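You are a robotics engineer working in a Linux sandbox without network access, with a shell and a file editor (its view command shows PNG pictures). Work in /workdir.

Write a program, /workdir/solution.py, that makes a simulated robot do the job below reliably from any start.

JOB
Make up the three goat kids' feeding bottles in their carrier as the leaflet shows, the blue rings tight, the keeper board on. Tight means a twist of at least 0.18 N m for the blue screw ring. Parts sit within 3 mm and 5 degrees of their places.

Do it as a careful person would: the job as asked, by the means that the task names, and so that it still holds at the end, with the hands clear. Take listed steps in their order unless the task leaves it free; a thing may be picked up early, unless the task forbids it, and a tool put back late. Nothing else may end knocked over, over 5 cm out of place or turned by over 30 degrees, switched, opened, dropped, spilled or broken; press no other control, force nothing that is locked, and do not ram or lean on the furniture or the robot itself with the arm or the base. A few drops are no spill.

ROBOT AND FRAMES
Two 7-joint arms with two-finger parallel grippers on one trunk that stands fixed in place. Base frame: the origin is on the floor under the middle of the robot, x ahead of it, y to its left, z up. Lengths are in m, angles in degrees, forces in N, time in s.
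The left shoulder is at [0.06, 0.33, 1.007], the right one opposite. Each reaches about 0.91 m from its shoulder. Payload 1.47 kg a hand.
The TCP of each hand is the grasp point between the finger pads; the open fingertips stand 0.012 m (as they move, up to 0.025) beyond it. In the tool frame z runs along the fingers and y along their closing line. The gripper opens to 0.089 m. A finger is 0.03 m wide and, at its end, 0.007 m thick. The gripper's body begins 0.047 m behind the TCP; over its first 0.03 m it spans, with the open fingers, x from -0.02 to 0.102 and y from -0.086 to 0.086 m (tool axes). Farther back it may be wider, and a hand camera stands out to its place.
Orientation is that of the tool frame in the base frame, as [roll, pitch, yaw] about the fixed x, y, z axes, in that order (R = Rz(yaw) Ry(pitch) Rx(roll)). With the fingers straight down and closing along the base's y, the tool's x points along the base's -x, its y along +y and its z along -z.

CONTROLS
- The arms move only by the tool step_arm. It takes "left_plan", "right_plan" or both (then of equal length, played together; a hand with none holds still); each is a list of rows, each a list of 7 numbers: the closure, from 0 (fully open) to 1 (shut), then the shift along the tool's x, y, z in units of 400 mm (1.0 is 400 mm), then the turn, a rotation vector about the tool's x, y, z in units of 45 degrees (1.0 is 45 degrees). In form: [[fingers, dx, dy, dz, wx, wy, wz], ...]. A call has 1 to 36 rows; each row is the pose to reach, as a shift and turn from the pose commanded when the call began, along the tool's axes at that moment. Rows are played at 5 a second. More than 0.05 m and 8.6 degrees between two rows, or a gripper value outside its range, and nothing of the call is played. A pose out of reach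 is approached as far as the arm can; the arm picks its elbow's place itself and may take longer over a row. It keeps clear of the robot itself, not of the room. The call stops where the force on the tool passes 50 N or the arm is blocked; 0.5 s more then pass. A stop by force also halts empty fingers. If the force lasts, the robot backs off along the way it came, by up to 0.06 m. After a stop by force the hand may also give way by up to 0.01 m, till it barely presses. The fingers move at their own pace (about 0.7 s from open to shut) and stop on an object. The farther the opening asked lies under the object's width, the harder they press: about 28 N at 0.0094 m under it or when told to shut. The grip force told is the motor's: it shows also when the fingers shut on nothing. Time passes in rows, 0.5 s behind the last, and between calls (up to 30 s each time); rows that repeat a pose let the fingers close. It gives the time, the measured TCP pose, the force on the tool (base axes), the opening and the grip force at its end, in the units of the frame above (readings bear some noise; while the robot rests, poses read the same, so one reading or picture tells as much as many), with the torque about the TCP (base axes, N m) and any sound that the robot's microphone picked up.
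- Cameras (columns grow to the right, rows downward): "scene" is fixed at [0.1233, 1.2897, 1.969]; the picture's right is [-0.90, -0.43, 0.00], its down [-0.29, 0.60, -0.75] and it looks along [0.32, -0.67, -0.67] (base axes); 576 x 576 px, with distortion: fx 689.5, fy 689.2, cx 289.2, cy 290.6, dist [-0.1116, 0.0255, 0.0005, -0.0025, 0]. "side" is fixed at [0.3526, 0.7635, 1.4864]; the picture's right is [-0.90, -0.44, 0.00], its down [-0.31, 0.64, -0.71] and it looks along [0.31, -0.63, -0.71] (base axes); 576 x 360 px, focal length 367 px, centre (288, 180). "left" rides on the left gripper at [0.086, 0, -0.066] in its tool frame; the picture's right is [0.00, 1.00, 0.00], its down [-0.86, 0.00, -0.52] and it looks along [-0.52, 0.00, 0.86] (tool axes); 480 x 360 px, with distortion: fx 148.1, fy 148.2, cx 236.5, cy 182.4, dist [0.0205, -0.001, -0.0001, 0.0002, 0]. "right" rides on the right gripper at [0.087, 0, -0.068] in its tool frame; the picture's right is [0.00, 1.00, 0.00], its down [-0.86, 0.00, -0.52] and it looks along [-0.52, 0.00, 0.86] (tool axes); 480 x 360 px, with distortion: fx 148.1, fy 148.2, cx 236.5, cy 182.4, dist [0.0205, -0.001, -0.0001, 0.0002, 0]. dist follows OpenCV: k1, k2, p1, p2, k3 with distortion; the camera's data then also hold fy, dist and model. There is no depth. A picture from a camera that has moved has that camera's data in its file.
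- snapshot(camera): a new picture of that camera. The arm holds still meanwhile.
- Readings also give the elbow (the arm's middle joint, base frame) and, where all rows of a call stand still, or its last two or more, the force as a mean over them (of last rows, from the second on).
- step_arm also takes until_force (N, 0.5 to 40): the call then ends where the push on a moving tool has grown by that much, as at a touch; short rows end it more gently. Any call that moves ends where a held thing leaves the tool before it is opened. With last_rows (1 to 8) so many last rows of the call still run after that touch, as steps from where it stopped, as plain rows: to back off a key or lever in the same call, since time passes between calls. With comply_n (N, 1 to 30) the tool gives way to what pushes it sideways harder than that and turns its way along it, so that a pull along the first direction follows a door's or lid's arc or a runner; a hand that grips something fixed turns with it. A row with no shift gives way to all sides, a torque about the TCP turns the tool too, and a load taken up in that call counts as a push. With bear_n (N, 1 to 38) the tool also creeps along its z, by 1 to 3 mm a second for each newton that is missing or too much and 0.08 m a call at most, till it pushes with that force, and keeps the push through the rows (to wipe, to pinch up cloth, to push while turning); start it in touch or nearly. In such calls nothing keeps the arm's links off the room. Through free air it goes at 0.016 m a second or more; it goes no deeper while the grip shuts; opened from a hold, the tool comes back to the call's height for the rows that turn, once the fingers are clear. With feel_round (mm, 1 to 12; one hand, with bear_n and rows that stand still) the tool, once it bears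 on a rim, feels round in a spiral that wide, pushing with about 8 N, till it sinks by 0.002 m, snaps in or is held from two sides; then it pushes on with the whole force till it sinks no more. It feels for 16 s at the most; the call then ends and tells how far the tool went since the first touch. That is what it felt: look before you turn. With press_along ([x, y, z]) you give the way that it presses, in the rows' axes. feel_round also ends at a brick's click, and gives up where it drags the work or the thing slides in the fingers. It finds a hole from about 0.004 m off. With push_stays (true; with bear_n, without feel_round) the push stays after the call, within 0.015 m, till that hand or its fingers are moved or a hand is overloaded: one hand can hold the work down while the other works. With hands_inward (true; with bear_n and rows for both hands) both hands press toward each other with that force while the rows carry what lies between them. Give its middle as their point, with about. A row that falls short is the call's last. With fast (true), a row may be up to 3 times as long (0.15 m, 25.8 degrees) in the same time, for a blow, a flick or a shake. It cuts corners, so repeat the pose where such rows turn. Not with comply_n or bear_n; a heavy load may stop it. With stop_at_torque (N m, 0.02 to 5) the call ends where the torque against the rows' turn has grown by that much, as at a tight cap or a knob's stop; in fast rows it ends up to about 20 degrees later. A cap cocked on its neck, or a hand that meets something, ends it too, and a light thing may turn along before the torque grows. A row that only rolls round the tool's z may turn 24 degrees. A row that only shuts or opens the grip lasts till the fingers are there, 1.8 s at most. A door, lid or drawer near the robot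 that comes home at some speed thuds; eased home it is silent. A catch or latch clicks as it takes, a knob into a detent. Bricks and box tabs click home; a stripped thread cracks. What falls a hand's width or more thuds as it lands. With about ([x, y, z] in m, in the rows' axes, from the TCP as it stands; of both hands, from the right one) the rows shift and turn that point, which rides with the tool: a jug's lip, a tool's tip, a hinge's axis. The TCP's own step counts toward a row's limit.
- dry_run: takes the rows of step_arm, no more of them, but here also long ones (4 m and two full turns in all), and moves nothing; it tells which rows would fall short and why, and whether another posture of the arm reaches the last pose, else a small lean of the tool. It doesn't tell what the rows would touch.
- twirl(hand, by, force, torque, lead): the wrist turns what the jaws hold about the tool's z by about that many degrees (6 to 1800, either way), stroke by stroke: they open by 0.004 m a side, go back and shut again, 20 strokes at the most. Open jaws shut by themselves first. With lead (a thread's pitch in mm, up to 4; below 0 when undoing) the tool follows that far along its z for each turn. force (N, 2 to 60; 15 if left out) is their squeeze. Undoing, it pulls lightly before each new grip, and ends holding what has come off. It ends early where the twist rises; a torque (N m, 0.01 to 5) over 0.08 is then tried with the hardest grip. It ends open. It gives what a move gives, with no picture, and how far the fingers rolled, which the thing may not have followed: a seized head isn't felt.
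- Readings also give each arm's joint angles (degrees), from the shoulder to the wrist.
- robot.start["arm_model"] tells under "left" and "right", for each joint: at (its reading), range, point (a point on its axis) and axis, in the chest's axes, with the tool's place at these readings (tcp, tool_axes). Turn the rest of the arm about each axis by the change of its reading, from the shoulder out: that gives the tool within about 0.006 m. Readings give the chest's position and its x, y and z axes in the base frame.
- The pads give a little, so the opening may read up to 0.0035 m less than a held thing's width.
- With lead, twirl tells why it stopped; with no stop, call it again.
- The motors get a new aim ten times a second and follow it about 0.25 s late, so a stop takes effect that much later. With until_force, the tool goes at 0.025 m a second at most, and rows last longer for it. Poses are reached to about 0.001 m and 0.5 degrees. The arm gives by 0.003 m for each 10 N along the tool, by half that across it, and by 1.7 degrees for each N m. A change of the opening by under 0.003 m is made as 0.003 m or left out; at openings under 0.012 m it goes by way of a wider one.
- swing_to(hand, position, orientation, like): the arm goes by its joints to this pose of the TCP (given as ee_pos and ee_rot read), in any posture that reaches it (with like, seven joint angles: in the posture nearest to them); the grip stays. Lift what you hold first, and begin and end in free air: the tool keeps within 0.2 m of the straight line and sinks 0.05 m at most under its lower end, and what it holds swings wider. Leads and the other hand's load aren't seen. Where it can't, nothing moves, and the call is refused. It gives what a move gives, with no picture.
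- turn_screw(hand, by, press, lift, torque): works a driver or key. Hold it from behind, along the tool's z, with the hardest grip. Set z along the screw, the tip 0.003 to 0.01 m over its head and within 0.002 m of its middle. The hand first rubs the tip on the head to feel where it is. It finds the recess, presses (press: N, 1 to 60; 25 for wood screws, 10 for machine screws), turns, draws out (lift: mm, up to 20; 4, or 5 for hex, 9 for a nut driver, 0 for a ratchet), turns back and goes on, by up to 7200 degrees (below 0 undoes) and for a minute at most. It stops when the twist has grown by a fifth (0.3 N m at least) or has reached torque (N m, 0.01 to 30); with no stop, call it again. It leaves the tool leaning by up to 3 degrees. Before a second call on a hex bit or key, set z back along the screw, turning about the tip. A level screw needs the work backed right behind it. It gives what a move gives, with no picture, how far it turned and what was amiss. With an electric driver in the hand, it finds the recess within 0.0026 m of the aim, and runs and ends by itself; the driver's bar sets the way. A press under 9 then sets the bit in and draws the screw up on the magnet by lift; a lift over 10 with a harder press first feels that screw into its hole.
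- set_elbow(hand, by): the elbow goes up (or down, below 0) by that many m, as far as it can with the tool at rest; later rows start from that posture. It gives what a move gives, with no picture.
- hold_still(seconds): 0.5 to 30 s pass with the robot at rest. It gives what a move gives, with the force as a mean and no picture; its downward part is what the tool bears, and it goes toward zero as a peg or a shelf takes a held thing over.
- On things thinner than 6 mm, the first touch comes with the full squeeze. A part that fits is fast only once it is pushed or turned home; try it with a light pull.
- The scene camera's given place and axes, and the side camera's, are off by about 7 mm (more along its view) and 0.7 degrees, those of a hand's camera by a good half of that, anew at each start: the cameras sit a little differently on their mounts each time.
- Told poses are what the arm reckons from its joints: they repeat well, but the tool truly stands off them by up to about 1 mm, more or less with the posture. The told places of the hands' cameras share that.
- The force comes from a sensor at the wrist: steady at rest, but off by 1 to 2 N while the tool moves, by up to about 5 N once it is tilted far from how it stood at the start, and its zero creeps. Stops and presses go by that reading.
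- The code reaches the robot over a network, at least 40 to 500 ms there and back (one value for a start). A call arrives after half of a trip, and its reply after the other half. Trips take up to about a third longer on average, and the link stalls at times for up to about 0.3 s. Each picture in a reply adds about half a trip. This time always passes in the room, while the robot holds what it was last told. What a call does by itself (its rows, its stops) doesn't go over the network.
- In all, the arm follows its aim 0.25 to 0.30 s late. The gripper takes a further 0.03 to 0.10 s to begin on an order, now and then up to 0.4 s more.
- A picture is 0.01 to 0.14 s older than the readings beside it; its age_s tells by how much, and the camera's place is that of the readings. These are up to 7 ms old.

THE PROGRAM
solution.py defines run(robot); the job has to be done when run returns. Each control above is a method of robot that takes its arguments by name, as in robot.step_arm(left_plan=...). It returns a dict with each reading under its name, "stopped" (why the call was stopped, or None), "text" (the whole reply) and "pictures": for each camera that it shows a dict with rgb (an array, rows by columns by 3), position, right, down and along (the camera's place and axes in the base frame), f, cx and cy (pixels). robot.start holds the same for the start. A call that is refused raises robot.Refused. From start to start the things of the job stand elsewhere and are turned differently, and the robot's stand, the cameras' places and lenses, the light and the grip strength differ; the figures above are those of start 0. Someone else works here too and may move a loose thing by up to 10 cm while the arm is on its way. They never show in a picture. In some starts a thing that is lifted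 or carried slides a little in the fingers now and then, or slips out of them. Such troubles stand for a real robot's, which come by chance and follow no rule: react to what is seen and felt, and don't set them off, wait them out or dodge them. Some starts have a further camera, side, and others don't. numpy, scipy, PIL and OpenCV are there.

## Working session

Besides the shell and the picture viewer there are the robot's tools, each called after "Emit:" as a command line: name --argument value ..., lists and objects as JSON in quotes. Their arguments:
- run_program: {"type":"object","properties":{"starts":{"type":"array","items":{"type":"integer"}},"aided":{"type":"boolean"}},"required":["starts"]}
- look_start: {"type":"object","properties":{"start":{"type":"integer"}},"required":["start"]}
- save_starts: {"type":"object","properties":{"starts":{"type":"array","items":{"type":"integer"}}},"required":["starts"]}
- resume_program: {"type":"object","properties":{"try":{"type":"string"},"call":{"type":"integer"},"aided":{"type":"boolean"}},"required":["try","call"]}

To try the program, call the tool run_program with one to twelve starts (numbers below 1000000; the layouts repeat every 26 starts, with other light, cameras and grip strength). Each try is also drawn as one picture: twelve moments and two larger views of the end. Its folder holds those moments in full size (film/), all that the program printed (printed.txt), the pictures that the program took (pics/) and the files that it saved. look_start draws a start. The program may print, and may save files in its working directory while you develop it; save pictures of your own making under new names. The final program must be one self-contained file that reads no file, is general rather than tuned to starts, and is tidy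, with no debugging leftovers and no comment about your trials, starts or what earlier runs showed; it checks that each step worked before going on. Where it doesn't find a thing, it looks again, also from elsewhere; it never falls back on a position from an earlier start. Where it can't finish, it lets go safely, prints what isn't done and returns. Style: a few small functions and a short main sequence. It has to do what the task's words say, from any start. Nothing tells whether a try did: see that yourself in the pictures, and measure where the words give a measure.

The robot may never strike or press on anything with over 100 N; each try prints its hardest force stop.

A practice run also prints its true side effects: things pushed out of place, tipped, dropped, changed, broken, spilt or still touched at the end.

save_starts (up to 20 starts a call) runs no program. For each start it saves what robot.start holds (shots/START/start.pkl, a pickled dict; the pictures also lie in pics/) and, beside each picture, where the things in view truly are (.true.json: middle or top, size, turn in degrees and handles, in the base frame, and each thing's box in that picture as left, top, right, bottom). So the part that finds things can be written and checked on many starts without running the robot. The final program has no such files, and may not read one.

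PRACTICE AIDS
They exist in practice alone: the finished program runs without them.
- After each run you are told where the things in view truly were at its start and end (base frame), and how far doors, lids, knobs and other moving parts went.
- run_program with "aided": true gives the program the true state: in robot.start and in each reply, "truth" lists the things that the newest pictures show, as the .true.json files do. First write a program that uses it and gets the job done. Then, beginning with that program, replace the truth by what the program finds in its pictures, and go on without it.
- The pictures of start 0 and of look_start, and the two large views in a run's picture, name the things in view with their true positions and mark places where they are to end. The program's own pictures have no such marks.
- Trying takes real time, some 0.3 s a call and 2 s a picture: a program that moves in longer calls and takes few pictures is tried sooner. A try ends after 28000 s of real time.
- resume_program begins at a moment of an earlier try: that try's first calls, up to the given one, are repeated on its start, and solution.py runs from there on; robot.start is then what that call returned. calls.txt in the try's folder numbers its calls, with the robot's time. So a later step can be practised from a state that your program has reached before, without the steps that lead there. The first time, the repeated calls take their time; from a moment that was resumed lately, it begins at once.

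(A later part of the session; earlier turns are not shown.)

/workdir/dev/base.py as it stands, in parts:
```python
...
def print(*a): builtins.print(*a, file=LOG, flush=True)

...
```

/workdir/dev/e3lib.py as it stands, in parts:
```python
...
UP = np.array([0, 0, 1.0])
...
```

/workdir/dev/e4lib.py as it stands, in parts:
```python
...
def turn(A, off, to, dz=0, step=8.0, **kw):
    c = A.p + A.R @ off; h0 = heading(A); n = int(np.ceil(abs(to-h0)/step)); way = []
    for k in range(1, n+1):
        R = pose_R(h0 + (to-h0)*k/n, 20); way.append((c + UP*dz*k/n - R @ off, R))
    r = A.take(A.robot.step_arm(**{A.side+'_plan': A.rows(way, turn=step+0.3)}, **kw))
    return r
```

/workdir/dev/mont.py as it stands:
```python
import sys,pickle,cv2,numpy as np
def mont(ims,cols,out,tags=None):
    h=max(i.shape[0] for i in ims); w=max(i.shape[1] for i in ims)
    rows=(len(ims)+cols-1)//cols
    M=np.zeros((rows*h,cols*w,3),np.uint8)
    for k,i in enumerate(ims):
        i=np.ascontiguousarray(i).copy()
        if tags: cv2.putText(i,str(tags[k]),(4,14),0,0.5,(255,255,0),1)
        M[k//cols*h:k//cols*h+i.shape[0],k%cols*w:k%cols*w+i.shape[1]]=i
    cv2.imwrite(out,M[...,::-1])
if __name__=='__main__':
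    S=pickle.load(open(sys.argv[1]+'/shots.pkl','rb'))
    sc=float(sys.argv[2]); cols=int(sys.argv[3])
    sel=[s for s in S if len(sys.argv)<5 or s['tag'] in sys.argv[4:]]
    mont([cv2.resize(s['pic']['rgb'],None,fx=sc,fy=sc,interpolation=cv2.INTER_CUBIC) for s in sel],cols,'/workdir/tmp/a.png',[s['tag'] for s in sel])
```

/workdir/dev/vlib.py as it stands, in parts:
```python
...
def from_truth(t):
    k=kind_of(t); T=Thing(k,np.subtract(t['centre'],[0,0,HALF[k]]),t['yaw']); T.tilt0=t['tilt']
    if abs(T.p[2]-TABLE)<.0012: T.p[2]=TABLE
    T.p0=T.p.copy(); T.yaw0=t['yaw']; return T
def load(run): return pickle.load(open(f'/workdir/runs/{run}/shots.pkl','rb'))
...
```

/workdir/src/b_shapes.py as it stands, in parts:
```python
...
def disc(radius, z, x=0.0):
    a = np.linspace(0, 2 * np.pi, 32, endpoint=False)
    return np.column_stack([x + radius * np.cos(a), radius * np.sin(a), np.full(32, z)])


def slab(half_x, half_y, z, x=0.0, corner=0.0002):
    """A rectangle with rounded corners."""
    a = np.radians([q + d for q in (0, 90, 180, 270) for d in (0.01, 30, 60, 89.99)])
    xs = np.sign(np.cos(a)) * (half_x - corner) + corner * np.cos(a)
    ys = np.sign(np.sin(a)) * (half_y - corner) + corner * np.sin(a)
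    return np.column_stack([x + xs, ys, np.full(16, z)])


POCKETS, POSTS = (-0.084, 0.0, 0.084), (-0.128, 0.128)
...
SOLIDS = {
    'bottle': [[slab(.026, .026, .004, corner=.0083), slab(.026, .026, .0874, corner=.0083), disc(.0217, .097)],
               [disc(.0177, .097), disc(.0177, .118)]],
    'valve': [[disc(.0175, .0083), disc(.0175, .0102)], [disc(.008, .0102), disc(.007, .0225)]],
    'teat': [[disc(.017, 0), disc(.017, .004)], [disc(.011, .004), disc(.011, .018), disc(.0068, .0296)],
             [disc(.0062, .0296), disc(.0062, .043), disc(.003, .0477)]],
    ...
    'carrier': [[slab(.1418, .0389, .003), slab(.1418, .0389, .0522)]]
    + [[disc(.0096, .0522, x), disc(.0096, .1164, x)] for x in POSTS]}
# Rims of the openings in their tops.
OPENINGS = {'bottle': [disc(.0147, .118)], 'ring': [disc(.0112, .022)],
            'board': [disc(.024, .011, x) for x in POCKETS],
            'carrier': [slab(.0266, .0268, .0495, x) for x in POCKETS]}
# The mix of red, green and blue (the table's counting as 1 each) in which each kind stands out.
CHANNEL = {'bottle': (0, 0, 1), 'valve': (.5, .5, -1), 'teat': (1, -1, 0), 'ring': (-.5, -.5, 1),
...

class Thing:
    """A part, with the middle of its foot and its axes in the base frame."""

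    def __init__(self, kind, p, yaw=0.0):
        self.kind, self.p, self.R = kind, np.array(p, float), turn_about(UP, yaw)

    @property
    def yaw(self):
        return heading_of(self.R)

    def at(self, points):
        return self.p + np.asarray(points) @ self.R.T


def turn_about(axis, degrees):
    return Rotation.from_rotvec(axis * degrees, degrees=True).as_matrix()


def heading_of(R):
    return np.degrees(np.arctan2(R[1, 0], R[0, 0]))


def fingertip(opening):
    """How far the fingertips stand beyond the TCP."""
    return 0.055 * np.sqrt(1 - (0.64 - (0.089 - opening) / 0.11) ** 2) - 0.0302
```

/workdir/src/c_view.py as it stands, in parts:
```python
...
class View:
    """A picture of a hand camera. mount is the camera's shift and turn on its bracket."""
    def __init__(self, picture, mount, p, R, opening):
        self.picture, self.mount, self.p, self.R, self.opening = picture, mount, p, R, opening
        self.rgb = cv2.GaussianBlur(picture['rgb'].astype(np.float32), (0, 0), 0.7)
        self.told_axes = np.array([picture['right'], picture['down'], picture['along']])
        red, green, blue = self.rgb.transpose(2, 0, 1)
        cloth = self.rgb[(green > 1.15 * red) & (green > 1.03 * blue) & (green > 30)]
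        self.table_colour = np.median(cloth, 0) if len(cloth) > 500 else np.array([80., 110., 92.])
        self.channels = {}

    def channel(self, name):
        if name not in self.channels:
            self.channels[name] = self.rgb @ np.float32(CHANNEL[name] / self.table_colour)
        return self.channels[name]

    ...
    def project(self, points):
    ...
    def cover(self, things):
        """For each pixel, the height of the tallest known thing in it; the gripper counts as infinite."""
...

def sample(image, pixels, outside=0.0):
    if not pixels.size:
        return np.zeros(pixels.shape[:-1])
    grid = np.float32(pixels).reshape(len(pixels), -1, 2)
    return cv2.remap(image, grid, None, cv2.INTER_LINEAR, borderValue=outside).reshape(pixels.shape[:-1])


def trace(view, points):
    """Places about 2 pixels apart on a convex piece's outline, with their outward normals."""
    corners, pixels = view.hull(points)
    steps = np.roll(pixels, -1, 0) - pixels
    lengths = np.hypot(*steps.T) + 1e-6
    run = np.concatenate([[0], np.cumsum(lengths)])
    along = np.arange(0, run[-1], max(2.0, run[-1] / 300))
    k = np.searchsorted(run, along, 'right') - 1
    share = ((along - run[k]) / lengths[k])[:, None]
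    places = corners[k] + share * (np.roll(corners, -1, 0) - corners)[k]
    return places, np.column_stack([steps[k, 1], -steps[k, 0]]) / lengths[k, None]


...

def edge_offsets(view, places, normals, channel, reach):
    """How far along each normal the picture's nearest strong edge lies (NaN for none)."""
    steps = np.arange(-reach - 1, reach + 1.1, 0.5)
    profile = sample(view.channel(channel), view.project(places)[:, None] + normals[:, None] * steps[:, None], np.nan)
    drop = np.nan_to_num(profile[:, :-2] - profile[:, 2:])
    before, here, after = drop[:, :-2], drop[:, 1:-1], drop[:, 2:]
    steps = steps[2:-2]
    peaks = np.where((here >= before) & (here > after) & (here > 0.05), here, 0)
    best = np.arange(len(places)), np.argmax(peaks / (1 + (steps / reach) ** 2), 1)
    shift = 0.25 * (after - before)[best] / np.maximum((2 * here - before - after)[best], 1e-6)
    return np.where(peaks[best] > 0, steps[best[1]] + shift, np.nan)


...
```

View /workdir/tmp/a.png

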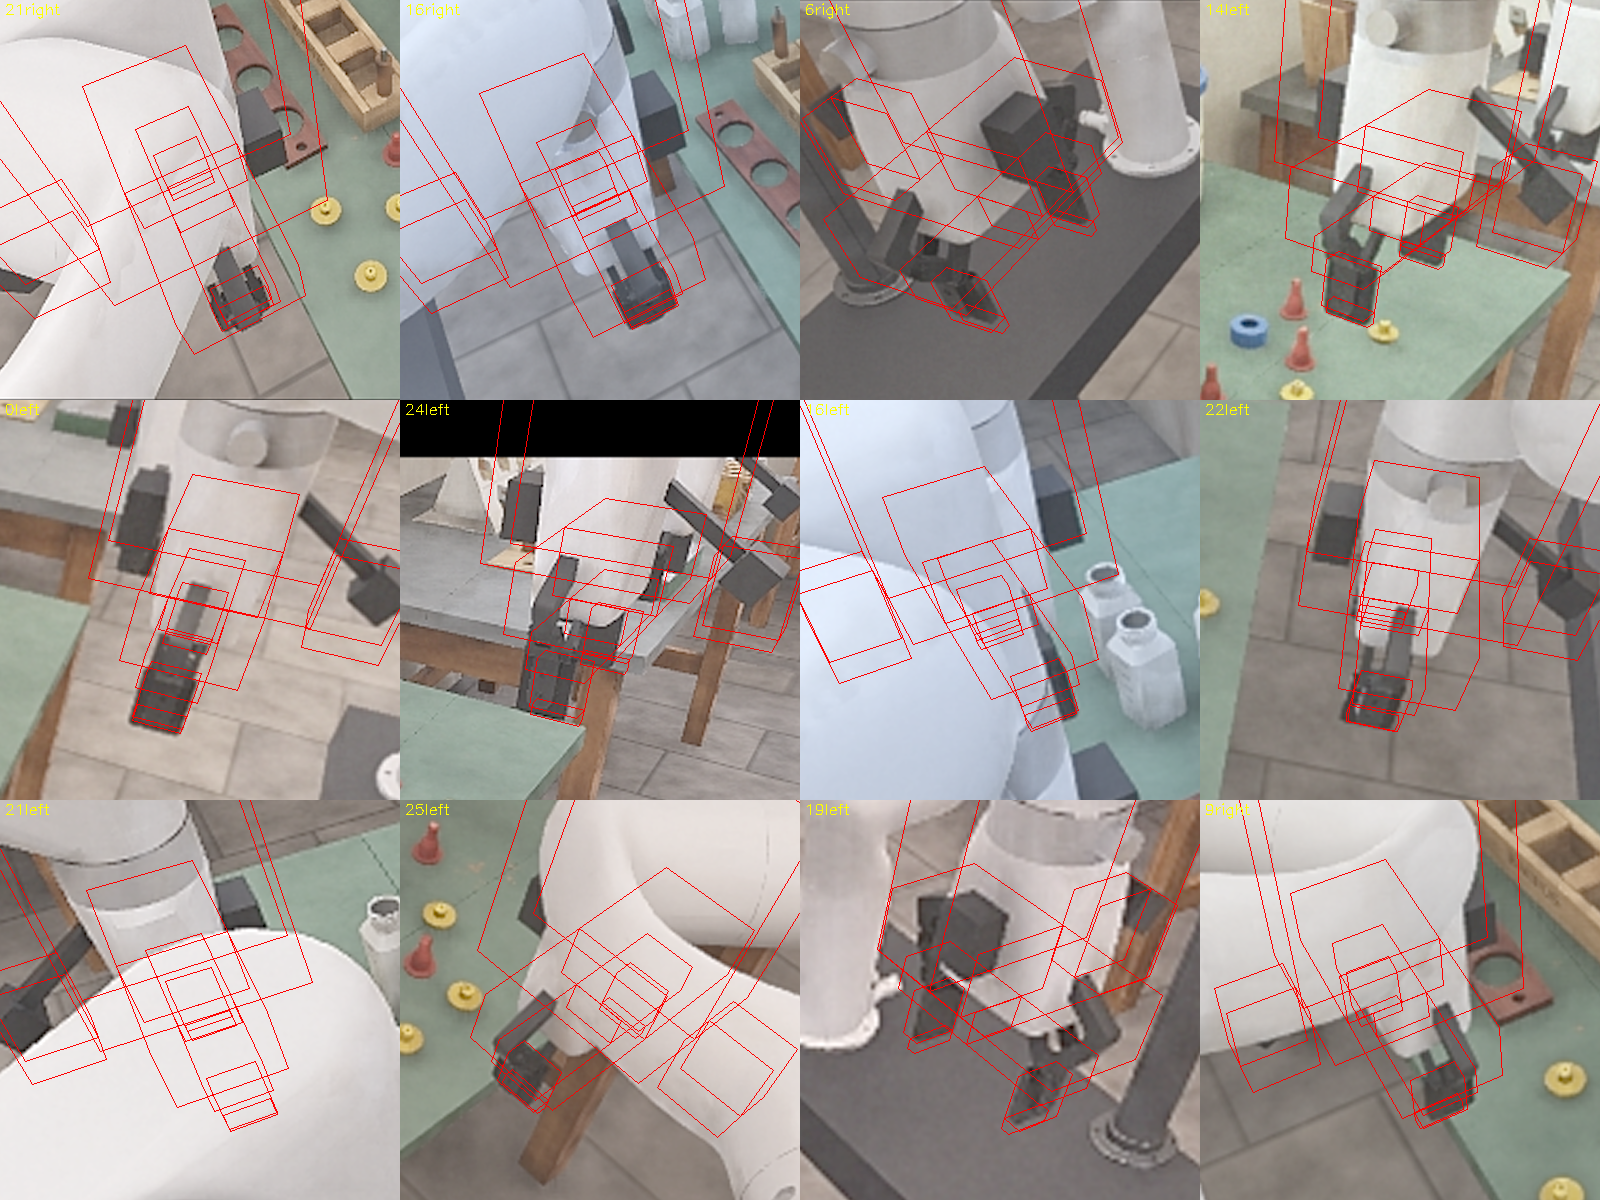

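```bash
cd /workdir && python3 - <<'E'
s=open('src/b_shapes.py').read()
s=s.replace("for x in POSTS]}","for x in POSTS],\n    'leaflet': [[slab(.21, .0965, 0), slab(.21, .002, .265) + (0, .028, 0)]]}")
a=s.index("# The mix of red"); b=s.index("class Thing")
s=s[:a]+'''# Colours are taken relative to the table's. CHANNEL is the mix of red, green and blue in which a kind
# stands out; HUE is its log(red / green) and log(blue / green), and how far a pixel may be off them.
CHANNEL = {'bottle': (0, 0, 1), 'valve': (.5, .5, -1), 'teat': (1, -1, 0), 'ring': (-.5, -.5, 1),
           'board': (1, -1, 0), 'carrier': (1, 0, -1), 'leaflet': (2, -2, 0)}
HUE = {'bottle': (.17, .13, .08), 'valve': (.32, -.6, .28), 'teat': (.95, .02, .28), 'ring': (-.18, .54, .28),
       'board': (.51, .05, .14), 'carrier': (.4, -.18, .14), 'leaflet': (.24, .07, .13)}
TABLE_TO_GRIPPER = np.float32([0.494, 0.58, 0.496])
YAWS = {'bottle': range(-125, -45, 15), 'board': range(-180, 0, 4), 'carrier': range(-180, 0, 4),
        'leaflet': range(-130, -49, 4)}


'''+s[b:]
open('src/b_shapes.py','w').write(s)
s=open('src/c_view.py').read()
a=s.index("        self.rgb = cv2.Gauss"); b=s.index("    @property\n    def eye")
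s=s[:a]+'''        rgb = cv2.GaussianBlur(picture['rgb'].astype(np.float32), (0, 0), 0.7)
        self.rgb = rgb / (rgb[325:355, 200:280].mean((0, 1)) * TABLE_TO_GRIPPER)
        self.told_axes = np.array([picture['right'], picture['down'], picture['along']])

    def coloured_like(self, kind):
        red, green, blue = np.log(self.rgb + 0.03).transpose(2, 0, 1)
        u, v, tolerance = HUE[kind]
        bright = green > (-0.3 if kind == 'bottle' else -3)
        return np.float32(bright & (np.hypot(red - green - u, blue - green - v) < tolerance))

'''+s[b:]
s=s.replace("""    profile = sample(view.channel(channel), view.project(places)[:, None] + normals[:, None] * steps[:, None], np.nan)""","""    pixels = view.project(places)[:, None] + normals[:, None] * steps[:, None]
    profile = sample(view.rgb, pixels, np.nan) @ CHANNEL[kind]""").replace("normals, channel, reach","normals, kind, reach")
a=s.index("def sample"); b=s.index("def trace")
s=s[:a]+'''def sample(image, pixels, outside=0.0):
    shape = pixels.shape[:-1] + image.shape[2:]
    if not pixels.size:
        return np.zeros(shape)
    grid = np.float32(pixels).reshape(len(pixels), -1, 2)
    return cv2.remap(image, grid, None, cv2.INTER_LINEAR, borderValue=(outside,) * 3).reshape(shape)


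'''+s[b:]
s=s.replace("here > 0.05","here > 0.035")
open('src/c_view.py','w').write(s)
E
cat > src/d_find.py <<'E'


CELL = 0.004
GRID = np.stack(np.meshgrid(np.arange(0.42, 1.25, CELL), np.arange(-0.55, 0.8, CELL), indexing='ij'), -1)


def colour_map(kind, views, known, z):
    """For each grid cell at this height, the share of the views in which it has the kind's colour."""
    places = np.dstack([GRID, np.full(GRID.shape[:2], z)])
    votes, seen = 0.03, 0.1
    for view in views:
        pixels = view.project(places)
        free = sample(view.cover(known), pixels, 9.0) < z
        votes, seen = votes + free * sample(view.coloured_like(kind), pixels), seen + free
    return np.float32(votes / seen)


def stencil(outline, yaw, openings=()):
    half = int(np.hypot(*outline[:, :2].T).max() / CELL) + 5
    image = np.zeros((2 * half + 1,) * 2, np.float32)
    for value, rim in [(1.0, outline)] + [(0.0, rim) for rim in openings]:
        cells = (rim @ turn_about(UP, yaw).T)[:, 1::-1] / CELL + half
        cv2.fillConvexPoly(image, np.int32(cells * 16), value, shift=4)
    return image


def candidates(kind, views, known, count):
    """The places on the table where the kind's colour best fills its shape, and no more than that."""
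    layers = [o for o in SOLIDS[kind][0] if o[0, 2] < 0.1]
    maps = [colour_map(kind, views, known, TABLE + o[0, 2]) for o in layers]
    yaws, scores = YAWS.get(kind, [0]), []
    for yaw in yaws:
        score = 0
        for outline, image in zip(layers, maps):
            inside = stencil(outline, yaw, OPENINGS[kind] if kind == 'board' else ())
            around = cv2.dilate(inside, np.ones((7, 7))) - cv2.dilate(inside, np.ones((3, 3)))
            score = score + cv2.filter2D(image, -1, inside / inside.sum() - 0.6 * around / around.sum())
        scores.append(score / len(layers))
    best, found = np.max(scores, 0), []
    while len(found) < count and best.max() > 0.2:
        cell = np.unravel_index(best.argmax(), best.shape)
        found.append(Thing(kind, [*GRID[cell], TABLE], yaws[np.argmax([s[cell] for s in scores])]))
        found[-1].score = best.max()
        best[np.linalg.norm(GRID - GRID[cell], axis=2) < 1.6 * layers[0][:, 0].max()] = 0
    return found
E
cat > /tmp/t7.py <<'E'
exec(open('/workdir/dev/vlib.py').read())
L=pickle.load(open('tmp/layouts.pkl','rb'))
for st in (1,3,10,13,15,19,22,24):
    S=load(f'013_start{st}'); mounts={'left':np.zeros(6),'right':np.zeros(6)}
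    V=[view(s,mounts[s['cam']]) for s in S if s['tag']=='cal']; TT=[from_truth(t) for t in L[st]]; t0=time.time(); out=[]
    for kind,n in (('carrier',1),('board',1),('ring',3),('valve',3),('teat',3),('bottle',3),('leaflet',1)):
        c=candidates(kind,V,[],n+1)
        out.append(kind+' '+' '.join('%.2f/%d'%(t.score,1000*min([np.linalg.norm(t.p-u.p) for u in TT if u.kind==kind]+[9])) for t in c))
    print(st,round(time.time()-t0,1),' | '.join(out),c and (c[0].p.round(3),c[0].yaw.round()))
E
python3 /tmp/t7.py
```

```text
1 1.2 carrier 0.66/2 | board 0.71/3 | ring 0.69/3 0.68/2 0.51/0 0.23/34 | valve 0.71/0 0.70/2 0.66/2 0.21/600 | teat 0.64/5 0.63/3 0.61/1 0.21/406 | bottle 0.63/5 0.60/7 0.56/448 0.56/8 | leaflet 0.68/9000 0.67/9000 (array([0.428, 0.514, 0.74 ]), np.float64(-90.0))
3 1.1 carrier 0.72/3 0.20/687 | board 0.66/2 | ring 0.65/3 0.65/4 0.63/3 0.34/535 | valve 0.72/7 0.71/4 0.71/7 0.21/881 | teat 0.73/3 0.69/3 0.66/6 0.20/859 | bottle 0.67/2 0.65/1 0.57/13 0.52/376 | leaflet 0.71/9000 0.69/9000 (array([ 0.42 , -0.314,  0.74 ]), np.float64(-90.0))
10 1.2 carrier 0.73/2 | board 0.68/3 | ring 0.68/5 0.66/2 0.60/4 | valve 0.74/3 0.70/5 0.69/7 0.21/847 | teat 0.69/2 0.67/2 0.65/5 0.21/444 | bottle 0.61/3 0.60/3 0.56/1 0.47/41 | leaflet 0.73/9000 0.65/9000 (array([ 0.428, -0.322,  0.74 ]), np.float64(-90.0))
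13 1.1 carrier 0.71/2 | board 0.71/6 | ring 0.69/4 0.68/5 0.64/5 0.33/591 | valve 0.71/5 0.69/4 0.67/5 0.21/673 | teat 0.67/3 0.67/6 0.64/3 0.21/418 | bottle 0.67/6 0.61/6 0.60/4 0.54/286 | leaflet 0.73/9000 0.67/9000 (array([ 0.42 , -0.314,  0.74 ]), np.float64(-90.0))
15 1.1 carrier 0.76/3 | board 0.79/3 | ring 0.72/2 0.69/0 0.68/2 | valve 0.84/1 0.84/2 0.82/1 0.21/608 | teat 0.66/0 0.65/2 0.63/4 0.21/406 | bottle 0.66/12 0.64/4 0.63/5 0.58/379 | leaflet 0.66/9000 0.61/9000 (array([ 0.424, -0.322,  0.74 ]), np.float64(-90.0))
19 1.1 carrier 0.71/3 | board 0.70/0 | ring 0.70/1 0.70/1 0.64/1 0.25/559 | valve 0.79/4 0.73/2 0.72/2 0.22/848 | teat 0.76/4 0.74/0 0.70/4 0.21/432 | bottle 0.62/6 0.58/2 0.54/382 0.50/3 | leaflet 0.68/9000 0.66/9000 (array([ 0.42 , -0.322,  0.74 ]), np.float64(-90.0))
22 1.1 carrier 0.75/3 | board 0.79/1 | ring 0.72/2 0.71/5 0.62/3 | valve 0.82/5 0.81/4 0.80/2 0.21/852 | teat 0.70/1 0.70/3 0.69/2 0.21/403 | bottle 0.62/6 0.59/542 0.59/3 0.57/6 | leaflet 0.68/9000 0.62/9000 (array([ 0.42 , -0.322,  0.74 ]), np.float64(-90.0))
24 1.2 carrier 0.72/3 | board 0.71/1 | ring 0.68/2 0.67/3 0.65/0 0.27/544 | valve 0.67/3 0.65/6 0.62/4 0.21/689 | teat 0.69/2 0.68/0 0.68/2 0.21/358 | bottle 0.63/2 0.58/6 0.56/2 0.46/255 | leaflet 0.69/9000 0.65/9000 (array([ 0.428, -0.322,  0.74 ]), np.float64(-90.0))
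```

```bash
cd /workdir
python3 - <<'E'
import pickle
S=pickle.load(open('/workdir/shots/0/start.pkl','rb'))
m=S['arm_model']['left']; print([ (j['range']) for j in m['joints']] if 'joints' in m else m.keys())
print(S['text'][:200])
E
cat dev/e5.py; grep -E "^grip" runs/009_start9/log.txt | grep right | cut -c1-220
```

```text
dict_keys(['at', 'range', 'point', 'axis', 'slides', 'tcp', 'tool_axes'])
clock: 0.0
left_ee_pos: [0.3606, 0.1537, 1.1062]
left_ee_rot: [-180.0, 0.0, 180.0]
left_wrist_force: [0.0, 0.0, 0.0]
left_moment: [0.0, 0.0, 0.0]
left_opening: 0.0889
left_grip_force: 0.0
left_joint a
def run(robot):
    t0 = time.time()
    L = Arm(robot, 'left'); L.close = 1
    off = np.array([-0.00531168, -0.0001413, 0.02456473]); c = L.p + L.R @ off
    def regrip(h):
        L.grip(0.052); R = pose_R(h, 20); turn(L, off, h, step=20, fast=True); L.go(c - R @ off, R, hold=1); L.grip(0)
    for k in range(12):
        r = turn(L, off, -65, dz=-0.0015, stop_at_torque=0.17); L.say('stroke %.0f' % (time.time()-t0)); print('   head %.1f' % heading(L), (L.p + L.R @ off).round(4))
        if r['stopped'] or k > 4: state(L, c)
        if r['stopped']: break
        c[2] -= 0.0009
        regrip(55)
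    L.take(robot.hold_still(seconds=0.5)); L.say('hold')
    for k in range(12):
        r = turn(L, off, heading(L) - 2, step=2); L.take(robot.hold_still(seconds=0.5)); L.say('step h %.1f' % heading(L))
        state(L, c)
        if L.m[2] > 0.5: break
    L.grip(0.055); L.say('open'); L.go(L.p + UP*0.06, hold=1); L.say('%.0f' % (time.time()-t0)); state(L, c); snap(L, 'end', 'scene')
grip valve right t=136.8 p [ 0.6667 -0.2374  0.78  ] f [ 0.4  0.6 -0.6] m [-0.07  0.02 -0.03] open 0.014 gf 27.8 q [-22.7, 38.4, 31.7, 109.7, -46.7, 22.6, 33.1] stop None
grip teat right t=236.4 p [ 0.7151 -0.1488  0.7748] f [-0.1  0.3 -0.3] m [-0.04 -0.06 -0.03] open 0.02 gf 3.0 q [-13.1, 50.0, 33.8, 92.3, -47.3, 29.9, 29.3] stop None
grip ring right t=293.0 p [ 0.765  -0.0382  0.7764] f [-0.3  0.5 -0.8] m [-0.05 -0.08 -0.04] open 0.0432 gf 27.7 q [1.7, 66.7, 37.4, 61.4, -46.4, 44.2, 20.6] stop None
```

```bash
cd /workdir && python3 - <<'E'
import pickle
S=pickle.load(open('/workdir/shots/0/start.pkl','rb'))
for s in ('left','right'):
    m=S['arm_model'][s]; print(m['range'])
print(m['point'],m['axis'],m['at'])
E
cat > src/e_arm.py <<'E'


# ---------------------------------------------------------------- arms

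class Trouble(Exception):
    """A step did not work."""


def pose(heading, lean):
    """Tool axes: the fingers lean from straight down toward the heading, the camera on the far side."""
    return turn_about(UP, heading) @ turn_about(np.array([0, 1, 0]), -lean) @ np.diag([1.0, -1.0, -1.0])


def ahead(heading):
    return turn_about(UP, heading)[:, 0]


class Arm:
    def __init__(self, robot, side):
        self.robot, self.side, self.sign = robot, side, 1 if side == 'left' else -1
        self.shoulder = np.array([0.06, 0.33 * self.sign, 1.007])
        self.mount, self.closure, self.held = np.zeros(6), 0.0, None
        self.read(robot.start)

    def read(self, reply):
        self.p, self.force, self.moment = (np.array(reply[f'{self.side}_{name}'])
                                           for name in ('ee_pos', 'wrist_force', 'moment'))
        self.R = Rotation.from_euler('xyz', reply[f'{self.side}_ee_rot'], degrees=True).as_matrix()
        self.opening, self.stopped = reply[f'{self.side}_opening'], reply.get('stopped')
        if self.held:
            self.held.p, self.held.R = self.p + self.R @ self.held_p, self.R @ self.held_R

    def hold(self, thing):
        self.held, self.held_p, self.held_R = thing, self.R.T @ (thing.p - self.p), self.R.T @ thing.R

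    def bearing(self, p):
        return np.degrees(np.arctan2(*(p - self.shoulder)[1::-1]))

    def spare_reach(self, p, R):
        wrist = p - 0.247 * R[:, 2] - self.shoulder
        along = wrist @ R[:, 2]
        return 0.649 - np.hypot(along, np.linalg.norm(wrist - along * R[:, 2]) - 0.076)

    def within_reach(self, p, R):
        while self.spare_reach(p, R) < 0.003:
            p = p - 0.001 * ahead(self.bearing(p))
        return p

    def play(self, way, step=0.04, turn=8.0, **options):
        """Go through the poses in turn. Returns why the arm stopped early, if it did."""
        poses, p0, R0 = [], self.p, self.R
        for p, R in way:
            spin = Rotation.from_matrix(R @ R0.T).as_rotvec(degrees=True)
            count = int(max(np.linalg.norm(p - p0) / step, np.linalg.norm(spin) / turn) + 0.999) or 1
            poses += [(p0 + (p - p0) * s, turn_about(spin, s) @ R0) for s in np.arange(1, count + 1) / count]
            p0, R0 = p, R
        for first in range(0, len(poses), 36):
            rows = [[self.closure, *self.R.T @ (self.within_reach(p, R) - self.p) / 0.4,
                     *Rotation.from_matrix(self.R.T @ R).as_rotvec(degrees=True) / 45]
                    for p, R in poses[first:first + 36]]
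            self.read(self.robot.step_arm(**{f'{self.side}_plan': np.array(rows).tolist()}, **options))
            if self.stopped:
                break
        return self.stopped

    def move(self, *way, **options):
        """Move through free air."""
        if self.play([*way, way[-1]], **options):
            raise Trouble(f'the {self.side} arm stopped: {self.stopped}')
        if np.linalg.norm(self.within_reach(*way[-1]) - self.p) > 0.008:
            raise Trouble(f'the {self.side} arm fell short')

    def settle(self, p, R):
        for _ in range(3):
            if np.linalg.norm(self.within_reach(p, R) - self.p) > 0.0005:
                self.move((p, R), step=0.02)

    def rise(self, by):
        self.move((self.p + UP * by, self.R))

    def jaws(self, width):
        self.closure = float(np.clip(1 - width / 0.089, 0, 1))
        self.read(self.robot.step_arm(**{f'{self.side}_plan': [[self.closure, 0, 0, 0, 0, 0, 0]]}))

    def rest(self):
        self.read(self.robot.hold_still(seconds=0.5))

    def swing(self, p, R):
        """Go to a pose with the elbow up and the wrist untwisted."""
        angles = Rotation.from_matrix(R).as_euler('xyz', degrees=True)
        self.read(self.robot.swing_to(hand=self.side, position=p.tolist(), orientation=angles.tolist(),
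                                      like=[0, 10, 0, 90, 0, 60, 0]))

    def look(self):
        picture = self.robot.snapshot(camera=self.side)['pictures'][self.side]
        return View(picture, self.mount, self.p, self.R, self.opening)
E
cat > src/f_plan.py <<'E'


# ---------------------------------------------------------------- grasps

# Per kind: height of the lowest fingertip corner over the foot, width there, opening that holds it.
GRIPS = {'bottle': (.102, .0352, 0), 'valve': (.0115, .014, 0), 'teat': (.006, .021, .019),
         'ring': (.009, .0435, 0), 'board': (.0015, .059, 0)}
JAW_GAP, HOVER = 0.014, 0.045


def surface(stack):
    """Points about 7 mm apart on the sides of a piece."""
    runs = [np.concatenate([[0], np.cumsum(np.linalg.norm(np.roll(o, -1, 0) - o, axis=1))]) for o in stack]
    shares = np.linspace(0, 1, int(runs[0][-1] / 0.007) + 2)
    rims = [np.column_stack([np.interp(shares * run[-1], run, np.append(c, c[0])) for c in outline.T])
            for run, outline in zip(runs, stack)]
    walls = [np.linspace(a, b, int((b[0, 2] - a[0, 2]) / 0.007) + 2).reshape(-1, 3) for a, b in zip(rims, rims[1:])]
    return np.vstack(rims + walls)


PINS = [[disc(.0045, .1164, x), disc(.0045, .135, x)] for x in POSTS]
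SURFACES = {kind: np.vstack([surface(s) for s in stacks + PINS * (kind == 'carrier')])
            for kind, stacks in SOLIDS.items()}


def obstacles(things, near):
    points = np.vstack([t.at(SURFACES[t.kind]) for t in things])
    return points[np.linalg.norm((points - near)[:, :2], axis=1) < 0.28]


def clearance(points, p, R, opening):
    """The least distance from the points to the hand, which is taken as a few boxes."""
    inner, tip = opening / 2, fingertip(opening)
    boxes = np.array([(-.015, 0, tip - .007, .015, inner + .007, tip),
                      (-.015, 0, tip - .04, .015, inner + .013, tip - .007),
                      (-.018, 0, -.047, .018, inner + .025, tip - .036),
                      (-.027, 0, -.09, .027, .045 + .42 * opening, -.047),
                      (.03, 0, -.11, .104, .018, -.052),
                      (-.06, 0, -.3, .05, .05, -.075)])
    local = (points - p) @ R
    local[:, 1] = abs(local[:, 1])
    gaps = np.maximum(np.maximum(boxes[:, None, :3] - local, local - boxes[:, None, 3:]), 0)
    return np.sqrt((gaps ** 2).sum(-1).min(initial=1))


def grip_point(kind, foot, R):
    """Where the TCP has to be to grip a thing that stands at foot."""
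    height, width, _ = GRIPS[kind]
    return foot + UP * (height + 0.015 * R[2, 0]) - R[:, 2] * fingertip(width) + 0.005 * ahead(heading_of(R))


def awkwardness(arm, kind, foot, heading, lean, points, gap=JAW_GAP):
    """A cost for gripping a thing at foot in this way: infinite out of reach, over 100 for a collision."""
    R = pose(heading, lean)
    p = grip_point(kind, foot, R)
    twist, spare = abs(heading - arm.bearing(foot)), arm.spare_reach(p + UP * HOVER, R)
    if twist > 100 or spare < 0.004:
        return np.inf
    room = clearance(points, p, R, GRIPS[kind][1] + gap)
    return (100 * (room < 0.002) + 20 * max(0, 1 - room / 0.012) ** 2 + 10 * max(0, 1 - spare / 0.03) ** 2
            + (twist / 40) ** 2 + (lean - 20) / 5)
E
sed -i 's/\[a-d\]_/[a-f]_/' dev/vlib.py
cat > /tmp/t8.py <<'E'
exec(open('/workdir/dev/vlib.py').read())
L=pickle.load(open('tmp/layouts.pkl','rb'))
class Rb: pass
LF={15:(1.001,.19,-108),22:(1.034,.059,-97),10:(1.063,.133,-104),9:(1.006,.148,-83),24:(1.036,.24,-76),3:(.92,.254,-83),0:(.928,.216,-94),1:(1.03,.15,-97),13:(.903,.284,-91),19:(.977,.212,-100)}
for st in range(26):
    rb=Rb(); rb.start=pickle.load(open(f'shots/{st}/start.pkl','rb')); A={s:Arm(rb,s) for s in ('left','right')}
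    T=[from_truth(t) for t in L[st]]; car=[t for t in T if t.kind=='carrier'][0]
    if st in LF: T.append(Thing('leaflet',[*LF[st][:2],TABLE],LF[st][2]))
    out=[]
    for kind,z in (('bottle',.015),('valve',.125),('teat',.135),('ring',.119)):
        for k,t in enumerate(sorted([t for t in T if t.kind==kind],key=lambda t:np.linalg.norm(t.p-A['left'].shoulder))):
            pts=obstacles([u for u in T if u is not t],t.p); best={}
            for s,leans in (('left',(20,25,30)),('right',(20,25,30,35,40,45))):
                a=A[s]; best[s]=min((awkwardness(a,kind,t.p,a.bearing(t.p)+d,l,pts),d,l) for d in range(-75,76,15) for l in leans)
            s='left' if best['left'][0]<10 or best['left']<=best['right'] else 'right'; c,d,l=best[s]; R=pose(A[s].bearing(t.p)+d,l)
            cl=clearance(pts,grip_point(kind,t.p,R),R,GRIPS[kind][1]+JAW_GAP)
            if kind!='bottle' and (c>3 or s=='right'): out.append(f'{kind[0]}{s[0].upper()}{l}/{d}/{cl*1000:.0f}'+('!!' if c>10 else ''))
            if kind=='bottle' and c>3: out.append(f'b{c:.0f}')
            t.p=car.at([POCKETS[2-k],0,z]); t.R=car.R
    b=[t for t in T if t.kind=='board'][0]; foot=car.at([0,0,.116]); 
    m=[[round(A['left'].spare_reach(grip_point('board',foot,pose(car.yaw,l))+UP*dz,pose(car.yaw,l))*1000) for dz in (0.025,.075)] for l in (15,20)]
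    pts=obstacles([u for u in T if u is not b],foot); cl=[round(1000*clearance(pts,grip_point('board',foot,pose(car.yaw,l)),pose(car.yaw,l),.067)) for l in (15,20)]
    far=car.at([POCKETS[2],0,.119]); a=A['left']; rng=[sum(a.spare_reach(grip_point('ring',far,pose(a.bearing(far)+d,l)),pose(a.bearing(far)+d,l))>.008 for d in range(-70,71,5))*5 for l in (20,25)]
    print(st,' '.join(out),'| board',m,cl,'stroke',rng)
E
time python3 /tmp/t8.py
```

```text
[[-175.0, 175.0], [-116.0, 118.0], [-175.0, 175.0], [-3.0, 181.0], [-175.0, 175.0], [-95.0, 178.0], [-175.0, 175.0]]
[[-175.0, 175.0], [-116.0, 118.0], [-175.0, 175.0], [-3.0, 181.0], [-175.0, 175.0], [-95.0, 178.0], [-175.0, 175.0]]
[[0.06, -0.33, 0.0], [0.06, -0.33, 0.0], [0.0396, -0.4651, 0.2592], [0.0834, -0.4409, 0.2752], [0.3666, -0.2334, 0.2684], [0.3666, -0.2334, 0.2684], [0.4241, -0.1837, 0.1714]] [[0.0, 0.0, 1.0], [-0.9888, 0.1491, 0.0], [-0.0695, -0.4611, 0.8846], [-0.5477, 0.7588, 0.3525], [0.7373, 0.6368, -0.2253], [-0.6537, 0.7568, -0.0001], [-0.0001, -0.0002, -1.0]] [81.43, -27.79, -49.1, 122.97, -21.21, 76.99, -139.28]
0 tL30/0/62 rR25/30/10 rR35/15/22 rR20/0/92 | board [[32, 20], [39, 26]] [0, 0] stroke [np.int64(145), np.int64(145)]
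1 tR20/0/21 rL30/30/8 rR20/0/106 rR35/0/82 | board [[3, -9], [5, -7]] [0, 0] stroke [np.int64(145), np.int64(145)]
2 rR20/0/71 rR20/0/1000 | board [[47, 34], [51, 38]] [0, 0] stroke [np.int64(145), np.int64(145)]
3 tL30/0/40 tR20/0/31 rR40/30/10 rR40/0/69 | board [[36, 24], [43, 31]] [0, 0] stroke [np.int64(145), np.int64(145)]
4 tL30/0/60 rL30/0/23 rR20/0/85 rR35/0/107 | board [[53, 40], [62, 50]] [0, 0] stroke [np.int64(145), np.int64(145)]
5 tR20/0/67 rR30/0/30 rR40/0/147 | board [[56, 43], [63, 51]] [0, 0] stroke [np.int64(145), np.int64(145)]
6 tL30/60/8 rL20/0/0!! rL30/15/18 rR35/0/85 | board [[61, 48], [67, 55]] [0, 0] stroke [np.int64(145), np.int64(145)]
7 rR20/0/83 rR35/0/74 | board [[2, -11], [-1, -13]] [0, 0] stroke [np.int64(145), np.int64(145)]
8 tL30/0/18 rR20/0/78 rR30/0/100 | board [[39, 26], [40, 28]] [0, 0] stroke [np.int64(145), np.int64(145)]
9 vL30/0/34 rR20/0/24 rR20/0/166 | board [[43, 31], [50, 38]] [0, 0] stroke [np.int64(145), np.int64(145)]
10 rR20/0/43 rR20/0/215 | board [[47, 33], [48, 35]] [0, 0] stroke [np.int64(145), np.int64(145)]
11 rR20/0/84 rR30/0/169 | board [[76, 63], [82, 69]] [0, 0] stroke [np.int64(145), np.int64(145)]
12 tR20/0/33 rR20/15/21 rR20/0/120 rR45/0/84 | board [[33, 21], [42, 30]] [0, 0] stroke [np.int64(125), np.int64(135)]
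13 rL30/0/20 rR40/0/21 rR20/0/192 | board [[62, 48], [67, 54]] [0, 0] stroke [np.int64(145), np.int64(145)]
14 tR20/0/29 rL30/30/11 rL30/0/95 rR45/0/48 | board [[37, 24], [41, 29]] [0, 0] stroke [np.int64(145), np.int64(145)]
15 rL30/30/8 rR20/0/44 rR25/0/113 | board [[56, 44], [69, 57]] [0, 0] stroke [np.int64(125), np.int64(135)]
16 tR20/0/35 rL30/45/10 rL25/0/0!! rR20/0/166 | board [[70, 57], [76, 63]] [0, 0] stroke [np.int64(145), np.int64(145)]
17 tL30/0/33 tR20/0/93 rR25/0/23 rR20/0/174 | board [[35, 22], [42, 30]] [0, 0] stroke [np.int64(145), np.int64(145)]
18 vL30/0/47 tR20/0/93 rR25/0/14 rR25/0/170 | board [[26, 13], [26, 13]] [0, 0] stroke [np.int64(145), np.int64(145)]
19 tR20/0/127 rR25/30/13 rR30/0/27 rR45/0/91 | board [[60, 46], [63, 50]] [0, 0] stroke [np.int64(145), np.int64(145)]
20 tL30/0/26 rR30/0/16 rR20/0/194 | board [[85, 72], [91, 77]] [0, 0] stroke [np.int64(145), np.int64(145)]
21 tL30/75/10 tR20/0/90 rR30/15/13 rL30/0/10 rR25/0/178 | board [[71, 57], [77, 64]] [0, 0] stroke [np.int64(145), np.int64(145)]
22 tL30/0/50 rR20/0/61 rR35/0/38 | board [[52, 40], [65, 53]] [0, 0] stroke [np.int64(115), np.int64(125)]
23 tR20/0/84 rL30/15/13 rR20/0/39 rR30/0/121 | board [[62, 49], [71, 59]] [0, 0] stroke [np.int64(145), np.int64(145)]
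24 tL30/0/52 rR45/45/6!! rR20/0/100 rR35/0/103 | board [[68, 55], [75, 62]] [0, 0] stroke [np.int64(145), np.int64(145)]
25 tL25/60/10 tR20/0/20 rR20/0/50 rR30/0/70 | board [[59, 46], [63, 50]] [0, 0] stroke [np.int64(145), np.int64(145)]
real	0m14.325s
user	0m13.875s
sys	0m0.381s
```

```bash
cd /workdir && sed -i 's/(-.015, 0, tip - .007/(-.015, inner, tip - .007/; s/(-.015, 0, tip - .04,/(-.015, inner, tip - .04,/; s/(-.018, 0, -.047, .018/(-.018, inner, -.047, .018/' src/f_plan.py && cat > /tmp/t9.py <<'E'
exec(open('/workdir/dev/vlib.py').read())
L=pickle.load(open('tmp/layouts.pkl','rb'))
class Rb: pass
for st in (6,16,24,21,20,14):
    rb=Rb(); rb.start=pickle.load(open(f'shots/{st}/start.pkl','rb')); A={s:Arm(rb,s) for s in ('left','right')}
    T=[from_truth(t) for t in L[st]]; car=[t for t in T if t.kind=='carrier'][0]
    print(st,'carrier',car.p,car.yaw)
    for t in T:
        if t.kind!='ring': continue
        loc=(t.p-car.p)@car.R
        if abs(loc[0])>.2: continue
        pts=obstacles([u for u in T if u is not t],t.p); res=[]
        for s in A:
            a=A[s]
            for d in range(-90,91,10):
                for l in range(0,50,5):
                    R=pose(a.bearing(t.p)+d,l); p=grip_point('ring',t.p,R); m=a.spare_reach(p+UP*.045,R)
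                    if m>.004: res.append((round(1000*clearance(pts,p,R,.0575),1),s,d,l,round(m*1000)))
        print('   ring',t.p[:2],'local',loc[:2].round(3),sorted(res)[::-1][:3])
E
python3 /tmp/t9.py | sed 's/np.float64//g'
```

```text
6 carrier [0.691 0.117 0.74 ] -89.99999999999999
   ring [0.785 0.059] local [0.058 0.094] [((20.9), 'left', 10, 15, 12), ((16.8), 'left', 10, 20, 32), ((13.2), 'left', 0, 15, 13)]
16 carrier [0.689 0.142 0.74 ] -88.0
   ring [0.79 0.01] local [0.135 0.096] [((4.2), 'left', -20, 20, 5), ((0.0), 'right', 50, 45, 19), ((0.0), 'right', 50, 40, 12)]
24 carrier [0.699 0.167 0.74 ] -85.0
   ring [0.797 0.018] local [0.157 0.085] [((6.6), 'right', 50, 45, 10), ((2.3), 'right', 40, 45, 32), ((0.8), 'right', 40, 40, 23)]
21 carrier [0.691 0.148 0.74 ] -87.0
   ring [ 0.81  -0.019] local [0.173 0.11 ] [((27.0), 'right', 50, 40, 6), ((23.8), 'right', 40, 40, 26), ((23.7), 'right', 40, 45, 35)]
20 carrier [0.675 0.158 0.74 ] -89.00000000000001
   ring [ 0.804 -0.004] local [0.164 0.126] [((33.4), 'right', 40, 35, 15), ((30.9), 'right', 40, 40, 26), ((26.5), 'right', 50, 40, 5)]
14 carrier [0.729 0.185 0.74 ] -89.00000000000001
```

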